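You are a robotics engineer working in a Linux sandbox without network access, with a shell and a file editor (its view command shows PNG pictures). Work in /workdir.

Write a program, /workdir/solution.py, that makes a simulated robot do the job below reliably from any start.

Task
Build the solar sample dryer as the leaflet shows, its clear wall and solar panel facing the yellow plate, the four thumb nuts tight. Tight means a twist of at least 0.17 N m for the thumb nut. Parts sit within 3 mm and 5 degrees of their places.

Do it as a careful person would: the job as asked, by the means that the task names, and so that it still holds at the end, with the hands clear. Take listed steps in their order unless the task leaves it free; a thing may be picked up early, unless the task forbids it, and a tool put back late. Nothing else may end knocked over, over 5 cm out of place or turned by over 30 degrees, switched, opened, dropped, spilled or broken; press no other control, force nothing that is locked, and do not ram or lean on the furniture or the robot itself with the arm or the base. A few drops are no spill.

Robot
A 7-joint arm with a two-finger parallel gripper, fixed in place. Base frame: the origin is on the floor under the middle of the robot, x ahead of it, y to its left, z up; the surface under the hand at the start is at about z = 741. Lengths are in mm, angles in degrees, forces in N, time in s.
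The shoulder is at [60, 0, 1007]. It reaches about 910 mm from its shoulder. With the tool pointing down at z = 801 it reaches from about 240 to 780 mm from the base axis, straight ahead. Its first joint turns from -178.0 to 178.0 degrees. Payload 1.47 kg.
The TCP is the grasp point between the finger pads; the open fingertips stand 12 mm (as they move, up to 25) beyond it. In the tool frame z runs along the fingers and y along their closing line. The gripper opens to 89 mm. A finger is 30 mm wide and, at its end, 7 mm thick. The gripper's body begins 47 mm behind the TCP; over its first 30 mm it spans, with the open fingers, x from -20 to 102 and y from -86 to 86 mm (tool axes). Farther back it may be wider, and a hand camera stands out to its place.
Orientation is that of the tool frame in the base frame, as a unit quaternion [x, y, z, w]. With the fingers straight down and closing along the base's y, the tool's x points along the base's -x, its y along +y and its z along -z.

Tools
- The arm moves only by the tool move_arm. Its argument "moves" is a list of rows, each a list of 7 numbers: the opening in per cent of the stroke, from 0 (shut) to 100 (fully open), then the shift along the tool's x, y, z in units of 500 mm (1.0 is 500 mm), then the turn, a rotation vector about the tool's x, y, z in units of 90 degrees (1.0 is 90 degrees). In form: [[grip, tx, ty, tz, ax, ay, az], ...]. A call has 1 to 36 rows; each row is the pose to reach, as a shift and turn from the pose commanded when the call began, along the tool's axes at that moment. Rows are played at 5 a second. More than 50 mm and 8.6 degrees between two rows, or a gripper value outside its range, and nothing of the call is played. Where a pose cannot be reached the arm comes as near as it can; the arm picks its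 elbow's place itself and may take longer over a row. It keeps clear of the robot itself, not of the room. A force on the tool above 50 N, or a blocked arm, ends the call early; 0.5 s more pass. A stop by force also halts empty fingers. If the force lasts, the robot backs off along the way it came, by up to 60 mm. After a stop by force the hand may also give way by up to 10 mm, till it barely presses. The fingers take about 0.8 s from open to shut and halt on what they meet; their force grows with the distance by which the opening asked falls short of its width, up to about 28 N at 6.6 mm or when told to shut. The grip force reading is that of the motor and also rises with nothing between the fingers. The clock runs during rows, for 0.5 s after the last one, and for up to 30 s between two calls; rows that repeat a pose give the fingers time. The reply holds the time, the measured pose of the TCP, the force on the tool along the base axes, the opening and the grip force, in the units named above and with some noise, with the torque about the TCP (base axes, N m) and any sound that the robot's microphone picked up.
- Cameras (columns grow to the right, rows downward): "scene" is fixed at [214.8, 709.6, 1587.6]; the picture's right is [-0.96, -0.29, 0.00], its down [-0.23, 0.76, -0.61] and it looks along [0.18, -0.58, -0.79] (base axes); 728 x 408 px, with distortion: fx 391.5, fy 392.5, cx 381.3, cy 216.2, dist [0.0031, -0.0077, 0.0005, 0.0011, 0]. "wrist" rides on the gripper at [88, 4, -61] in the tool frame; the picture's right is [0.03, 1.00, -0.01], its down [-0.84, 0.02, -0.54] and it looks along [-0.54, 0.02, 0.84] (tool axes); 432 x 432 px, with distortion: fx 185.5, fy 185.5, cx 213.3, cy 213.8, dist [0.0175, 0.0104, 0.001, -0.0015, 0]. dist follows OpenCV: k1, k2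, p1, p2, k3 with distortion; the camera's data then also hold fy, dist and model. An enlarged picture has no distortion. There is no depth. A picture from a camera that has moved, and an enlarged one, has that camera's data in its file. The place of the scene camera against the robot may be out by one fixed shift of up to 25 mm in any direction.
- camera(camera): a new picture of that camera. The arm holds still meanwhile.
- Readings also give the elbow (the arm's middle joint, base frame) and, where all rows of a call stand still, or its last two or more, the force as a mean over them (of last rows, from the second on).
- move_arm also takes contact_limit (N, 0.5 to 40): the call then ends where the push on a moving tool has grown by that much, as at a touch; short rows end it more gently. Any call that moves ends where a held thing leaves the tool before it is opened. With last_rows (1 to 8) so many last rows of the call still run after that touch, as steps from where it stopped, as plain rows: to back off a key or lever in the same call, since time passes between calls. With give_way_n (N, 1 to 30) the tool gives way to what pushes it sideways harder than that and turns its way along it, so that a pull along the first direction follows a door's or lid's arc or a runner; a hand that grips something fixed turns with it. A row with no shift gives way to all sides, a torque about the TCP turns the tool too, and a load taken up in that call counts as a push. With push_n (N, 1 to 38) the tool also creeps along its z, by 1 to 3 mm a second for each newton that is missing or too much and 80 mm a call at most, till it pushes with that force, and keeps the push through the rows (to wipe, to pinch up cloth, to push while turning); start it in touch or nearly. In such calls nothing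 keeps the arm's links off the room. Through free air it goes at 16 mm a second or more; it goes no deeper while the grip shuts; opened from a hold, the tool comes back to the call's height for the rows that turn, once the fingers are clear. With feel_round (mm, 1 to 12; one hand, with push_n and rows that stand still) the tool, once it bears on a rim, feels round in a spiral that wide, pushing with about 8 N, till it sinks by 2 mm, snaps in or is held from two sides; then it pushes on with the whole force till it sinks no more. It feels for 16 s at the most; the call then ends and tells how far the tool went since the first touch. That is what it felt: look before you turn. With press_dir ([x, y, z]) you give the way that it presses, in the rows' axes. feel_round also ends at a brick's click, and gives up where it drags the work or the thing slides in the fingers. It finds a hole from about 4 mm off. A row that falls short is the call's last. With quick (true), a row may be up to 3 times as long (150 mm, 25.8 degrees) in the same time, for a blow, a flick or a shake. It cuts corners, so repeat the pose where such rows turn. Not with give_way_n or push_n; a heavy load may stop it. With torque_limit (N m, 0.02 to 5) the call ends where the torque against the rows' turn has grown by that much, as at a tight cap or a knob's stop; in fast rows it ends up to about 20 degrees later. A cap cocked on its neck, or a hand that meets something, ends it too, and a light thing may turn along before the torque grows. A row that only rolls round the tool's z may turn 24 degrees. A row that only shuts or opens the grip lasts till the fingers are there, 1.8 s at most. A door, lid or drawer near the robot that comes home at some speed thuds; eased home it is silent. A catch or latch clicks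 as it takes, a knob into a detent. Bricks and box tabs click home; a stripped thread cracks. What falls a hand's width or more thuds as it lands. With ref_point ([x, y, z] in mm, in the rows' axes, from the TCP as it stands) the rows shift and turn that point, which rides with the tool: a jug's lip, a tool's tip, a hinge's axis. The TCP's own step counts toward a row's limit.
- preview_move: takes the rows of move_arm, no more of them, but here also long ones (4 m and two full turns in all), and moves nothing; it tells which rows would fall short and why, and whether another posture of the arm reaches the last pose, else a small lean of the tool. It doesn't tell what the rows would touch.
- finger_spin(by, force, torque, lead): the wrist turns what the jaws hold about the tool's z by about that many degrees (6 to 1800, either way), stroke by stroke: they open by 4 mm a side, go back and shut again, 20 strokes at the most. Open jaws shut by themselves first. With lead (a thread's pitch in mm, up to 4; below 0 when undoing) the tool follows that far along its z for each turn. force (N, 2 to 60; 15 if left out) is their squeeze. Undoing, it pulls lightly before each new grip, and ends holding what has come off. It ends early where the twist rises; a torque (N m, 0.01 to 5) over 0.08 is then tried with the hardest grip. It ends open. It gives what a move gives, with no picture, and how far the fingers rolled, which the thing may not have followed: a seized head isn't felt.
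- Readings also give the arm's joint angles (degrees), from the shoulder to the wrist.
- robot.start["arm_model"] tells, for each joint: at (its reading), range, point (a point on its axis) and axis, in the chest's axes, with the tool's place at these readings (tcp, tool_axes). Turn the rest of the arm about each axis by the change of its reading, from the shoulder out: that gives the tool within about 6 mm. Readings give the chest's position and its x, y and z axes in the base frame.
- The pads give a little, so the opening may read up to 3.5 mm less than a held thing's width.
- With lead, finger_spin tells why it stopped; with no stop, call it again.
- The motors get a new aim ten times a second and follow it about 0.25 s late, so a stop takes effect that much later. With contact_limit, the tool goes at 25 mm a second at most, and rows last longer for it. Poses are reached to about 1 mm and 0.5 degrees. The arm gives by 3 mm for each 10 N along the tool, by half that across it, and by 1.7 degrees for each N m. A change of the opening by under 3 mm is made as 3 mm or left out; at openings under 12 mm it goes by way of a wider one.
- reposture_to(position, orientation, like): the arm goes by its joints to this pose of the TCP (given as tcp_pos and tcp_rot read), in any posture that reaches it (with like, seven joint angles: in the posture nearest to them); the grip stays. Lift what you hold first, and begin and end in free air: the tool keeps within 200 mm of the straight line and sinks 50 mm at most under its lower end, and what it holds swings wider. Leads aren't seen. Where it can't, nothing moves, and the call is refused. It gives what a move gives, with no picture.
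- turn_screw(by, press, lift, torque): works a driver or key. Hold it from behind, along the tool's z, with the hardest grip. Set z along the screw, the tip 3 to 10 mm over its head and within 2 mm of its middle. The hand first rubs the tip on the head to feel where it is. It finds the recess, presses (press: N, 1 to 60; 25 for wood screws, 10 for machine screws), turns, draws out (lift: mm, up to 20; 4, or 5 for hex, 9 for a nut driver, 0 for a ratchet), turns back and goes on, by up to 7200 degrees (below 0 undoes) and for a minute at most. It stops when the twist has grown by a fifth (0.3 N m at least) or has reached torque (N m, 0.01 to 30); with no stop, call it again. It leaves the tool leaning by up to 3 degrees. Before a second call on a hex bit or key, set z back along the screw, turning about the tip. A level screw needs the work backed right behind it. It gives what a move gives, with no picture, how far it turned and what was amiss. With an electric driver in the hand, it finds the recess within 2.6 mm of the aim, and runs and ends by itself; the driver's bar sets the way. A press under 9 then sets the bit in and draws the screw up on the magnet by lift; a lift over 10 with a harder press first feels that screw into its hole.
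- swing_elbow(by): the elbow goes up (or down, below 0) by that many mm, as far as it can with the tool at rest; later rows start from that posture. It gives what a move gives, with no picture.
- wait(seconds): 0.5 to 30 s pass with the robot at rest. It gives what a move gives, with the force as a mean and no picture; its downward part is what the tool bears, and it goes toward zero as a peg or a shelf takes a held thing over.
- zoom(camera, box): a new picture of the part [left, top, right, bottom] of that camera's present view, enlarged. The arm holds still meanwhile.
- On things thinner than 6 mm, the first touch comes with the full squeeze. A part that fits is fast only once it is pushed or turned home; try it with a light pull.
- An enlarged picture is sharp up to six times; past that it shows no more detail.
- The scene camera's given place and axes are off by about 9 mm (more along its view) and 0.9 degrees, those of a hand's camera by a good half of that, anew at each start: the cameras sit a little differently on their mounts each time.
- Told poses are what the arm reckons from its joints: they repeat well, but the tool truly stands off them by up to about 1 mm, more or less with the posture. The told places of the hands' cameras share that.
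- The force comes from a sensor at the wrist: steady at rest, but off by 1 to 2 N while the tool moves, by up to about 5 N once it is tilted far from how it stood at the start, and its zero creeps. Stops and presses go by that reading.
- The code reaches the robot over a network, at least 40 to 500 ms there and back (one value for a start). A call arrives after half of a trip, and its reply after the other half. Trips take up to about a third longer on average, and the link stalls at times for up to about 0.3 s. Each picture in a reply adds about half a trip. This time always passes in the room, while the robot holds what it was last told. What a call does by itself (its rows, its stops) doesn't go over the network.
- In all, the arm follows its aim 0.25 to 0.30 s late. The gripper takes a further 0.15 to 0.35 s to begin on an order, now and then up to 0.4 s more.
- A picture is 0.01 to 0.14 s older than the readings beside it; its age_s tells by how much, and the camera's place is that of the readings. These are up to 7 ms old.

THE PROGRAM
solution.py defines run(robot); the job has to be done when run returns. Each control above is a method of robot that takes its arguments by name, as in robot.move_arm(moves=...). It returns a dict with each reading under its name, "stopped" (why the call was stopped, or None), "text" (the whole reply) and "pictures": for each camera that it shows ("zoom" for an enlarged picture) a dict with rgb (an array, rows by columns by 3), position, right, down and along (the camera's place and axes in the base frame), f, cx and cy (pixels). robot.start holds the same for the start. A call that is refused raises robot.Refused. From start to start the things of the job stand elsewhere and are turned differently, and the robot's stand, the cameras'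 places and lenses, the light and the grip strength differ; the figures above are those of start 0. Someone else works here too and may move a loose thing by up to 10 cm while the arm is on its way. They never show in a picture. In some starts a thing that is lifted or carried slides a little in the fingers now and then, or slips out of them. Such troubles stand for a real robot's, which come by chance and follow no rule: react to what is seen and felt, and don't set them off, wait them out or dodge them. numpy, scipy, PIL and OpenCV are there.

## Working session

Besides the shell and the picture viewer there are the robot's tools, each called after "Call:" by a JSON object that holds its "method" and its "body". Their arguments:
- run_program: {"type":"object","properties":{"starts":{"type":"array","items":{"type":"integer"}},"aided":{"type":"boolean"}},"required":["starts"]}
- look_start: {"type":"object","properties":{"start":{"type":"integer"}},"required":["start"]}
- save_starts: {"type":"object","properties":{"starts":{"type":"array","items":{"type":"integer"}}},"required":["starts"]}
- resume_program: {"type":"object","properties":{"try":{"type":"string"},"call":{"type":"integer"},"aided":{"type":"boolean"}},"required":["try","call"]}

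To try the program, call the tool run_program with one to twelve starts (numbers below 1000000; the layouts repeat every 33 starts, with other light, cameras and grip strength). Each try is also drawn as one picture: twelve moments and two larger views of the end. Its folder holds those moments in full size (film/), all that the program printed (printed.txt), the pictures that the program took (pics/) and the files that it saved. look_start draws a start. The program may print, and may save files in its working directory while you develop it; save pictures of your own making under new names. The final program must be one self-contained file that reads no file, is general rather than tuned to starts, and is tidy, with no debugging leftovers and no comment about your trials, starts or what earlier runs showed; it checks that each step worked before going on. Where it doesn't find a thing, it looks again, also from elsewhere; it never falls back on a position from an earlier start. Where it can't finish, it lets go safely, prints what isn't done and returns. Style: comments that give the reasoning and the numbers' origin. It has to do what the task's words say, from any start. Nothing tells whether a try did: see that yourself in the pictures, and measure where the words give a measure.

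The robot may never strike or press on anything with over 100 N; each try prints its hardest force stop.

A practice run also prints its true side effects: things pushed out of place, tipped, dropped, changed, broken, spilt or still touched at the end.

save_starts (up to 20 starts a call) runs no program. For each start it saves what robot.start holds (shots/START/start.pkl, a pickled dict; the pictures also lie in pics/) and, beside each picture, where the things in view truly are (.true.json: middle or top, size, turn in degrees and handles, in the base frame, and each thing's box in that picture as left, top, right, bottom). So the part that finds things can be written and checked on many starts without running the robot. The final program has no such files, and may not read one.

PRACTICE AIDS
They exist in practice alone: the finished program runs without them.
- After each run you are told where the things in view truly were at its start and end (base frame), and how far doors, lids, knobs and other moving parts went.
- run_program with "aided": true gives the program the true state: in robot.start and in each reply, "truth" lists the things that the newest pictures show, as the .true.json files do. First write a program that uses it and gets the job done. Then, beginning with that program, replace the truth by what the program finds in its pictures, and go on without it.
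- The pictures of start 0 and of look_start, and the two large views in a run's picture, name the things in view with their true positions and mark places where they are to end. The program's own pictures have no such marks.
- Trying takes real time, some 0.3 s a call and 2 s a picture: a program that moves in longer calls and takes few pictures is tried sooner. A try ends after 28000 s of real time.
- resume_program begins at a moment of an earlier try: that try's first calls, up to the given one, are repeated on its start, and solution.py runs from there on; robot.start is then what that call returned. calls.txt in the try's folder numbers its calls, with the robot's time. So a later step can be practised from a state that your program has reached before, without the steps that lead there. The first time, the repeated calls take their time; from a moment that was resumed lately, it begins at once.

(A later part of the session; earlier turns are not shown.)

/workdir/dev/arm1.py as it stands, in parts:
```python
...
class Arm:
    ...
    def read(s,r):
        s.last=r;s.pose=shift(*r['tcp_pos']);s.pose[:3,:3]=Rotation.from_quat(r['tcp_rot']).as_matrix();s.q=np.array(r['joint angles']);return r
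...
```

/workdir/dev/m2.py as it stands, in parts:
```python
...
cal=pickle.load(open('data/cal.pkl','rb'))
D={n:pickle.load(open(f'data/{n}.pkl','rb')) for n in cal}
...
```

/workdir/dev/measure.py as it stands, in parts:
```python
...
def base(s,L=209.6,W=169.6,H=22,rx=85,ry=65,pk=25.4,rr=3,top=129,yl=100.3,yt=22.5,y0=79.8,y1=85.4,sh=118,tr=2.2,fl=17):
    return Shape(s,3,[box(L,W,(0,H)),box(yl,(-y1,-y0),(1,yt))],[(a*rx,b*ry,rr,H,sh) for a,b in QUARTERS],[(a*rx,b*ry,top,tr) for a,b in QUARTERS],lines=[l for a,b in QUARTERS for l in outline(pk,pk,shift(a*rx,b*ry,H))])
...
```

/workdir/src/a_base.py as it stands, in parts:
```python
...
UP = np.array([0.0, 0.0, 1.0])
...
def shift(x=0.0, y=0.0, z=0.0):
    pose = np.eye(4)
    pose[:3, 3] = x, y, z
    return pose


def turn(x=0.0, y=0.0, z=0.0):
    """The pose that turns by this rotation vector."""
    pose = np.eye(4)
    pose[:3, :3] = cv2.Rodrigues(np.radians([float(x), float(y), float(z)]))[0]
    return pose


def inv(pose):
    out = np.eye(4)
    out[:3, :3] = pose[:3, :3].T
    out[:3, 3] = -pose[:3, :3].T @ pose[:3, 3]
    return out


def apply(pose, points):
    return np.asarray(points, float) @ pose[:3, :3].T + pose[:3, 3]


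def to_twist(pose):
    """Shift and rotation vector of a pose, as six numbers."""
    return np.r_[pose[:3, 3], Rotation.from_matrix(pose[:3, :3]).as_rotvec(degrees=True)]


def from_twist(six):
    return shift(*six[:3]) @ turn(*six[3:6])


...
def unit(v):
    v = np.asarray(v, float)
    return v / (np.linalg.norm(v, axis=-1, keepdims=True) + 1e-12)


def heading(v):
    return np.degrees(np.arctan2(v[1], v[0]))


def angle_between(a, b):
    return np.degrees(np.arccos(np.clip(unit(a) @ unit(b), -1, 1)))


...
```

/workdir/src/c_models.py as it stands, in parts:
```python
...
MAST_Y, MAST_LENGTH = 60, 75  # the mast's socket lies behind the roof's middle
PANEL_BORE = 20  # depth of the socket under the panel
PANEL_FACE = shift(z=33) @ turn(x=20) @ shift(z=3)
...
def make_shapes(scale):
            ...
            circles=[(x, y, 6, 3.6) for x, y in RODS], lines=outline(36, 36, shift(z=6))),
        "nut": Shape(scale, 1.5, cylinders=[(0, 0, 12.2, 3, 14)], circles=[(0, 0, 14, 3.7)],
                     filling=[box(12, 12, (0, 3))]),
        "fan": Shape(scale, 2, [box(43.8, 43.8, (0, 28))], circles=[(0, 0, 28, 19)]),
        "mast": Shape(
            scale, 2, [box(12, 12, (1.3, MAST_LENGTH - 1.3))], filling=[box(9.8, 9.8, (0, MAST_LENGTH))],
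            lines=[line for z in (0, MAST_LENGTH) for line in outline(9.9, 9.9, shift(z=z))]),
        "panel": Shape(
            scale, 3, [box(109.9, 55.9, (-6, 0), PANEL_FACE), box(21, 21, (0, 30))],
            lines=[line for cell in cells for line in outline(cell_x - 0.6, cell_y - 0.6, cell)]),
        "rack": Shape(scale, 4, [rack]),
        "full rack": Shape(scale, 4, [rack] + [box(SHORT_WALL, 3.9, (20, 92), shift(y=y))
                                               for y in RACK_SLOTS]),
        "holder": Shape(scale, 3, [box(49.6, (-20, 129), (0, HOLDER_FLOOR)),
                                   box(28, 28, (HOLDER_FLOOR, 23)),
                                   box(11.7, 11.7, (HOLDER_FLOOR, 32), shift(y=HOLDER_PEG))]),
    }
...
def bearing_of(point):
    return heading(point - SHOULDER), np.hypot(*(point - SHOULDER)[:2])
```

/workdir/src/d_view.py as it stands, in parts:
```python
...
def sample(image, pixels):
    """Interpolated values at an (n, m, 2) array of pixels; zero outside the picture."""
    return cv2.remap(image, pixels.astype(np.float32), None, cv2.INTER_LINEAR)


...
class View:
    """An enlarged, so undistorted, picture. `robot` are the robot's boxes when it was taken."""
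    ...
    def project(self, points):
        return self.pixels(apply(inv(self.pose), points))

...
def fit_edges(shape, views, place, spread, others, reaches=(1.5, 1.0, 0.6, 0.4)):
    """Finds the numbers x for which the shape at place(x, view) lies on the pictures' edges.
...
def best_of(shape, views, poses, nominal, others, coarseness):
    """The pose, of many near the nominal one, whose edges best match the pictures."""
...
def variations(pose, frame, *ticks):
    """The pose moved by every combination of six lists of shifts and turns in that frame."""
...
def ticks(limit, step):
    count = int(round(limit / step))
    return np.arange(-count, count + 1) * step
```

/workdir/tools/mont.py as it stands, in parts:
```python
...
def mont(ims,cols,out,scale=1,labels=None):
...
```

View /workdir/v/a.png

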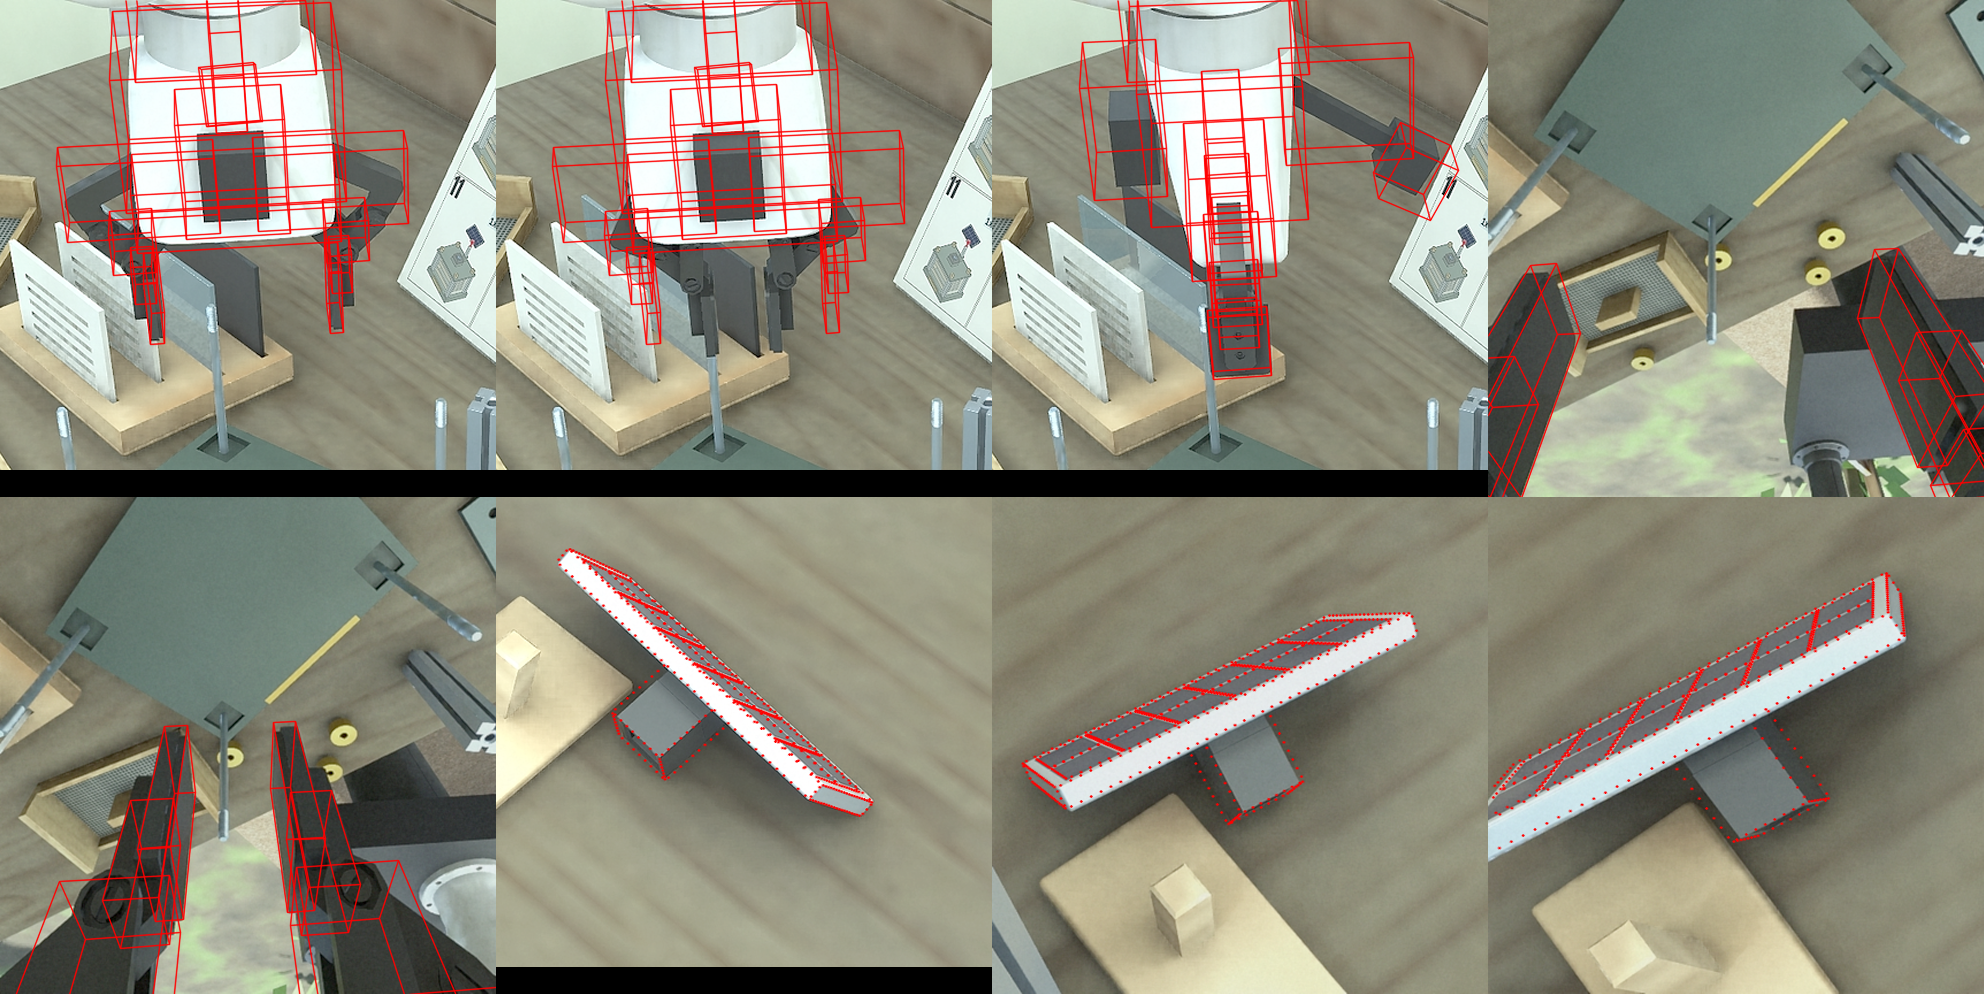

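```bash
cd /workdir; sed -i 's/box(21, 21, (0, 30))/box(19, 19, (0, 30))/; s/^PANEL_BORE = 20/PANEL_BORE = 22/' src/c_models.py
cat > dev/m5.py <<'E'
import sys;sys.path.insert(0,'dev')
from m2 import *
exec(open('src/c_models.py').read())
ims=[]
for n in cal:
    out,truth,_=D[n];C,B,s=cal[n]
    V=[View(p,C,[],.3) for tag,p,_,_ in out if tag=='survey'][9:]
    sift=cv2.SIFT_create();K=[sift.detectAndCompute(cv2.cvtColor(v.rgb,cv2.COLOR_RGB2GRAY),None) for v in V];P=[]
    for i in range(len(V)-1):
        (k1,d1),(k2,d2)=K[i],K[i+1]
        if len(k1)<5 or len(k2)<5:continue
        for m in cv2.BFMatcher(cv2.NORM_L2,True).match(d1,d2):
            r=[unit(v.pose[:3,:3]@np.r_[(np.array(k.pt)-v.centre)/v.f,1]) for v,k in((V[i],k1[m.queryIdx]),(V[i+1],k2[m.trainIdx]))]
            t=np.linalg.lstsq(np.c_[r[0],-r[1]],V[i+1].eye-V[i].eye,rcond=None)[0];a=V[i].eye+t[0]*r[0];b=V[i+1].eye+t[1]*r[1]
            if np.linalg.norm(a-b)<1.5 and 0<a[2]-B[2,3]<350:P.append(a)
    P=np.array(P);rng=np.random.default_rng(0);best=[]
    for _ in range(2000):
        a,b,c=P[rng.choice(len(P),3,False)];nr=unit(np.cross(b-a,c-a));I=np.abs((P-a)@nr)<2
        if .3<abs(nr[2])<.85 and I.sum()>len(best):best=P[I]
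    c=best.mean(0);nr=np.linalg.svd(best-c)[2][2];nr*=np.sign(nr[2]);sl=angle_between(nr,UP);yaw=heading(nr)+90
    F=shift(*c)@turn(z=yaw)@turn(x=sl);F=F@shift(y=-(c[2]-B[2,3])/np.sin(np.radians(sl)))
    v=View([p for tag,p,_,_ in out if tag=='sbase'][0],np.eye(4),[],.01);sh=base(s)
    G=v.pose.copy();G[:3,3]=B[:3,3]
    Q=best_of(sh,[v],variations(B,G,ticks(50,2),ticks(50,2),ticks(20,20),[0],[0],[0]),B,[],2);G[:3,3]=Q[:3,3]
    x,q=fit_edges(sh,[v],lambda x,_:G@from_twist(x)@inv(G)@Q,[5,5,15,1,1,1],[],(3,2,1.5,1,.7,.5));Q=G@from_twist(x)@inv(G)@Q
    CS=inv(v.pose)@B@inv(Q)@v.pose
    v=View([p for tag,p,_,_ in out if tag=='sleaf'][0],CS,[],.01)
    g=np.stack(np.meshgrid(np.arange(-250,250),np.arange(350,-20,-1),[0]),-1)[:,:,0]
    im=sample(v.rgb,v.project(apply(F,g)));ims.append(im[...,::-1])
    print(n,len(P),len(best),'slope',sl.round(1),'yaw',yaw.round(1),F[:3,3],bearing_of(F[:3,3]),'scene',round(q,2),to_twist(CS))
mont(ims,4,'v/a.png',0.9)
E
python3 dev/m5.py | sed 's/np.float64//g'
```

```text
0 187 78 slope 60.0 yaw 264.5 [ 684.48 -184.64  741.1 ] ((-16.471405771946383), (651.2028297803032)) scene 0.66 [16.61 -6.68 22.8  -0.22 -0.09  0.31]
1 154 64 slope 60.1 yaw -44.5 [654.55 387.93 742.  ] ((33.12327844896116), (709.9114813767271)) scene 0.61 [-12.08  11.88  -6.62   0.49   0.33  -0.3 ]
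2 285 138 slope 59.8 yaw 269.0 [688.35 218.31 749.08] ((19.159095287878294), (665.1913921595627)) scene 0.63 [11.37 -7.14 13.87 -0.49 -0.53  0.73]
4 205 69 slope 59.9 yaw -43.9 [509.89 554.76 748.61] ((50.95902766073066), (714.2572035605226)) scene 0.63 [ 2.89 -4.68  5.06 -0.18 -0.02  0.1 ]
6 333 156 slope 59.9 yaw -89.8 [692.2  134.48 744.12] ((12.008726243513316), (646.3439496799477)) scene 0.65 [ 9.06 -3.7   0.78  0.73  1.06  0.8 ]
7 150 20 slope 37.4 yaw -32.0 [644.2  245.84 745.36] ((22.822249494332162), (633.8184421683792)) scene 0.66 [ 5.45 -4.78  7.53  0.23  0.32 -0.41]
8 162 40 slope 59.5 yaw -63.3 [721.4  412.97 744.24] ((31.980266474513368), (779.7362398445932)) scene 0.66 [  5.26   7.05 -14.02  -0.07   0.25  -0.75]
10 330 158 slope 59.9 yaw 251.9 [717.88 -19.37 730.39] ((-1.6863104340095239), (658.1665769184817)) scene 0.64 [  4.8    5.37 -15.64   0.1    0.57   0.54]
15 307 115 slope 59.9 yaw -51.6 [633.32 402.56 743.16] ((35.07495323319822), (700.5403037958087)) scene 0.42 [-32.98   3.59  -9.52   0.15   1.3   -0.55]
16 197 30 slope 32.4 yaw 156.7 [512.63 322.42 740.21] ((35.46302405139695), (555.7194009089635)) scene 0.65 [-13.86   2.03 -13.7    0.48  -0.15   0.4 ]
```

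View /workdir/v/a.png

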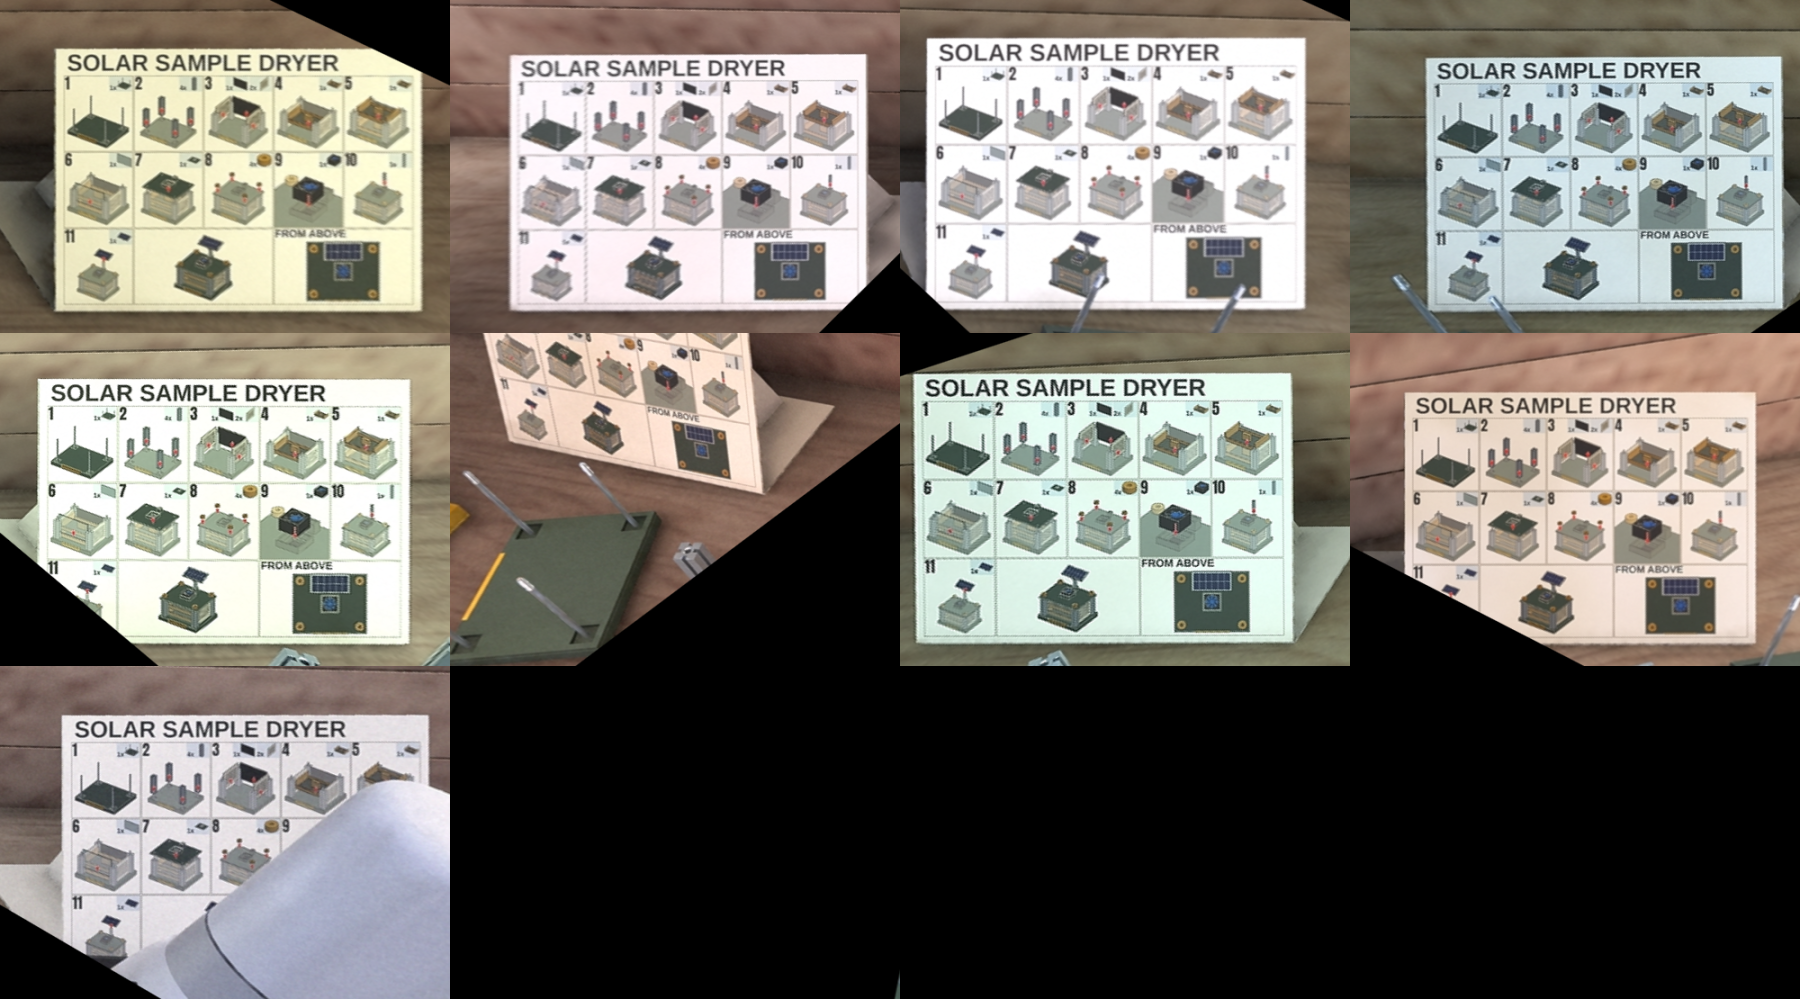

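```bash
cd /workdir && ls -la . src dev tools && cat src/a_base.py src/b_shape.py
```

```text
.:
total 60
drwxr-xr-x 11 agent agent 4096 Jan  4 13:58 .
drwxr-xr-x 22 root  root  4096 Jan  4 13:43 ..
drwxr-xr-x  2 agent agent 4096 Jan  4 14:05 data
drwxr-xr-x  2 agent agent 4096 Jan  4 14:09 dev
drwxr-xr-x  2 agent agent 4096 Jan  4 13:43 pics
drwxr-xr-x 22 agent agent 4096 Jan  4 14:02 runs
drwxr-xr-x 22 agent agent 4096 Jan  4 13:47 shots
-rw-r--r--  1 agent agent 9245 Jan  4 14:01 solution.py
drwxr-xr-x  2 agent agent 4096 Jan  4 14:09 src
drwxr-xr-x  3 agent agent 4096 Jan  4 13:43 start0
drwxr-xr-x  2 agent agent 4096 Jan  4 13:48 tools
drwxr-xr-x  2 agent agent 4096 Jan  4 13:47 v

dev:
total 48
drwxr-xr-x  2 agent agent 4096 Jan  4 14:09 .
drwxr-xr-x 11 agent agent 4096 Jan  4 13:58 ..
-rw-r--r--  1 agent agent 3331 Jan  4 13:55 arm1.py
-rw-r--r--  1 agent agent 3150 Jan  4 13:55 collect.py
-rw-r--r--  1 agent agent 3881 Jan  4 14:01 collect2.py
-rw-r--r--  1 agent agent 1255 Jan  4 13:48 lib0.py
-rw-r--r--  1 agent agent 3074 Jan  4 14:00 m2.py
-rw-r--r--  1 agent agent 3101 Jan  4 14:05 m3.py
-rw-r--r--  1 agent agent 2073 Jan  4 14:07 m4.py
-rw-r--r--  1 agent agent 2030 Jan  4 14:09 m5.py
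-rw-r--r--  1 agent agent 4223 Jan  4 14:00 measure.py

src:
total 40
drwxr-xr-x  2 agent agent 4096 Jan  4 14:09 .
drwxr-xr-x 11 agent agent 4096 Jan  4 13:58 ..
-rw-r--r--  1 agent agent 2033 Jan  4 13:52 a_base.py
-rw-r--r--  1 agent agent 6313 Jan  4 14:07 b_shape.py
-rw-r--r--  1 agent agent 7826 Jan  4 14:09 c_models.py
-rw-r--r--  1 agent agent 8733 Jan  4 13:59 d_view.py

tools:
total 16
drwxr-xr-x  2 agent agent 4096 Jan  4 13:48 .
drwxr-xr-x 11 agent agent 4096 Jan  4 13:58 ..
-rw-r--r--  1 agent agent  822 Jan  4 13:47 mont.py
-rw-r--r--  1 agent agent 1183 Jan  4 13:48 tab.py
"""Builds the solar sample dryer."""
import itertools

import cv2
import numpy as np
from scipy.spatial.transform import Rotation

UP = np.array([0.0, 0.0, 1.0])


# ---------------------------------------------------------------------------------------------
# Poses: 4 x 4 matrices, lengths in mm, angles in degrees
# ---------------------------------------------------------------------------------------------

def shift(x=0.0, y=0.0, z=0.0):
    pose = np.eye(4)
    pose[:3, 3] = x, y, z
    return pose


def turn(x=0.0, y=0.0, z=0.0):
    """The pose that turns by this rotation vector."""
    pose = np.eye(4)
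    pose[:3, :3] = cv2.Rodrigues(np.radians([float(x), float(y), float(z)]))[0]
    return pose


def inv(pose):
    out = np.eye(4)
    out[:3, :3] = pose[:3, :3].T
    out[:3, 3] = -pose[:3, :3].T @ pose[:3, 3]
    return out


def apply(pose, points):
    return np.asarray(points, float) @ pose[:3, :3].T + pose[:3, 3]


def to_twist(pose):
    """Shift and rotation vector of a pose, as six numbers."""
    return np.r_[pose[:3, 3], Rotation.from_matrix(pose[:3, :3]).as_rotvec(degrees=True)]


def from_twist(six):
    return shift(*six[:3]) @ turn(*six[3:6])


def gap(a, b):
    """Distance and angle between two poses."""
    six = to_twist(inv(a) @ b)
    return np.linalg.norm(six[:3]), np.linalg.norm(six[3:])


def raised(pose, height):
    return shift(z=height) @ pose


def unit(v):
    v = np.asarray(v, float)
    return v / (np.linalg.norm(v, axis=-1, keepdims=True) + 1e-12)


def heading(v):
    return np.degrees(np.arctan2(v[1], v[0]))


def angle_between(a, b):
    return np.degrees(np.arccos(np.clip(unit(a) @ unit(b), -1, 1)))


def wrap(angle, period=360.0):
    return (angle + period / 2) % period - period / 2


def pointing_down(point, yaw, lean=0.0):
    """A tool pose with the camera on the side `yaw`; `lean` swings the fingers to that side."""
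    return shift(*point) @ turn(z=yaw) @ turn(x=180) @ turn(y=lean)


class Trouble(Exception):
    """A step did not work out."""


# ---------------------------------------------------------------------------------------------
# Solids made of boxes and upright cylinders
# ---------------------------------------------------------------------------------------------

CORNERS = np.array(list(itertools.product((-1.0, 1.0), repeat=3)))
QUARTERS = [(1, 1), (-1, 1), (-1, -1), (1, -1)]


def box(x, y, z, frame=np.eye(4)):
    """A box as (pose, half sizes). A side is a (from, to) pair, or a length about the origin."""
    ends = np.array([sorted(s) if np.ndim(s) else (-s / 2, s / 2) for s in (x, y, z)], float)
    return frame @ shift(*ends.mean(1)), (ends[:, 1] - ends[:, 0]) / 2


def square_tube(outer, inner, z, frame=np.eye(4)):
    rims = [(s * inner / 2, s * outer / 2) for s in (-1, 1)]
    return [box(r, outer, z, frame) for r in rims] + [box(inner, r, z, frame) for r in rims]


def outline(width, depth, frame):
    """The four sides of a rectangle, each as a pair of points."""
    corners = apply(frame, [(a * width / 2, b * depth / 2, 0) for a, b in QUARTERS])
    return list(zip(corners, np.roll(corners, 1, 0)))


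def placed(pose, boxes):
    return [(pose @ frame, half) for frame, half in boxes]


def in_boxes(points, boxes):
    """The points in the axes of each box (box, point, axis), and the boxes' half sizes."""
    frames = np.array([frame for frame, _ in boxes])
    local = (np.atleast_2d(points)[None] - frames[:, None, :3, 3]) @ frames[:, :3, :3]
    return local, np.array([half for _, half in boxes])[:, None]


def box_distances(points, boxes):
    """The distance (box, point) of each point from each box; below zero inside."""
    local, half = in_boxes(points, boxes)
    beyond = np.abs(local) - half
    return np.linalg.norm(np.maximum(beyond, 0), axis=2) + np.minimum(beyond.max(2), 0)


def distances(points, boxes):
    return box_distances(points, boxes).min(0) if boxes else np.full(len(points), np.inf)


def boxes_near(point, radius, boxes):
    if not boxes:
        return []
    return [b for b, d in zip(boxes, box_distances(point, boxes)[:, 0]) if d < radius]


def hidden(points, eye, boxes):
    """Which points have a box between them and the eye."""
    if not boxes or not len(points):
        return np.zeros(len(points), bool)
    start, half = in_boxes(points, boxes)
    way = in_boxes(eye, boxes)[0] - start + 1e-9
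    # Boxes are shrunk a hair so that they don't hide their own edges.
    a, b = (0.03 - half - start) / way, (half - 0.03 - start) / way
    enter, leave = np.minimum(a, b).max(2), np.maximum(a, b).min(2)
    return ((enter < leave) & (leave > 0) & (enter < 1)).any(0)


def skin(boxes, spacing):
    """Points that cover the faces of the boxes."""
    points = []
    for frame, half in boxes:
        ticks = [np.linspace(-1, 1, int(np.ceil(2 * h / spacing)) + 1) for h in half]
        grid = np.stack(np.meshgrid(*ticks), -1).reshape(-1, 3)
        points.append(apply(frame, grid[np.abs(grid).max(1) == 1] * half))
    return np.concatenate(points)


def line_samples(a, b, spacing):
    """Rows of point and direction along a line, keeping off its ends."""
    a, b = np.asarray(a, float), np.asarray(b, float)
    count = int(np.linalg.norm(b - a) / spacing + 1.37)
    along = (np.arange(count)[:, None] + 0.5) / count
    return np.c_[a + along * (b - a), np.tile(unit(b - a), (count, 1))]


def circle_samples(x, y, z, radius, spacing):
    count = 4 * max(3, int(1.6 * radius / spacing + 0.37))
    a = (np.arange(count) + 0.5) * 2 * np.pi / count
    c, s = np.cos(a), np.sin(a)
    return np.c_[x + radius * c, y + radius * s, z + 0 * a, -s, c, 0 * a]


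class Shape:
    """A solid and the edges that it shows.

    cylinders: (x, y, radius, bottom, top). circles (x, y, z, radius) and lines (pairs of points)
    are the rims of holes and printed marks. filling: boxes that are solid but show no edges.
    """

    def __init__(self, scale, spacing, boxes=(), cylinders=(), circles=(), lines=(), filling=()):
        rims = [(x, y, z, r) for x, y, r, *ends in cylinders for z in ends]
        edges = [circle_samples(*c, spacing) for c in [*circles, *rims]]
        edges += [line_samples(a, b, spacing) for a, b in lines]
        edges += self.box_edges(list(boxes), spacing)
        self.edges = np.concatenate(edges) * [scale, scale, scale, 1, 1, 1]
        self.spacing = spacing
        self.cylinders = np.reshape(cylinders, (-1, 5)) * scale
        # A fan of inscribed boxes stands in for a cylinder as an obstacle.
        cores = [box(1.84 * r, 0.76 * r, ends, shift(x, y) @ turn(z=a))
                 for x, y, r, *ends in cylinders for a in (0, 45, 90, 135)]
        self.boxes = [(shift(*frame[:3, 3] * (scale - 1)) @ frame, half * scale)
                      for frame, half in [*boxes, *cores, *filling]]
        self.skin = skin(self.boxes, 14)
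        self.middle = (self.skin.min(0) + self.skin.max(0)) / 2
        self.radius = np.linalg.norm(self.skin - self.middle, axis=1).max()

    @staticmethod
    def box_edges(boxes, spacing):
        """Edges of the union: round a true edge, one or three of the four quarters are solid."""
        edges = []
        for (frame, half), axis, (a, b) in itertools.product(boxes, range(3), QUARTERS):
            along, u, v = np.roll(np.eye(3), -axis, 0)
            ends = apply(frame, [(a * u + b * v + s * along) * half for s in (-1, 1)])
            rows = line_samples(*ends, spacing)
            solid = sum(distances(rows[:, :3] + frame[:3, :3] @ (c * u + d * v) * 0.1, boxes) < 0
                        for c, d in QUARTERS)
            edges.append(rows[solid % 2 == 1])
        return edges

    def edges_from(self, eye):
        """The edges that show from a point in the shape's own axes."""
        edges = [self.edges]
        for x, y, radius, bottom, top in self.cylinders:
            way = eye[:2] - (x, y)
            if np.hypot(*way) > 2 * radius:
                spread = np.arccos(radius / np.hypot(*way))
                for a in np.radians(heading(way)) + np.array([-spread, spread]):
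                    side = x + radius * np.cos(a), y + radius * np.sin(a)
                    edges.append(line_samples((*side, bottom), (*side, top), 2 * self.spacing))
        edges = np.concatenate(edges)
        return edges[~hidden(edges[:, :3], eye, self.boxes)]
```

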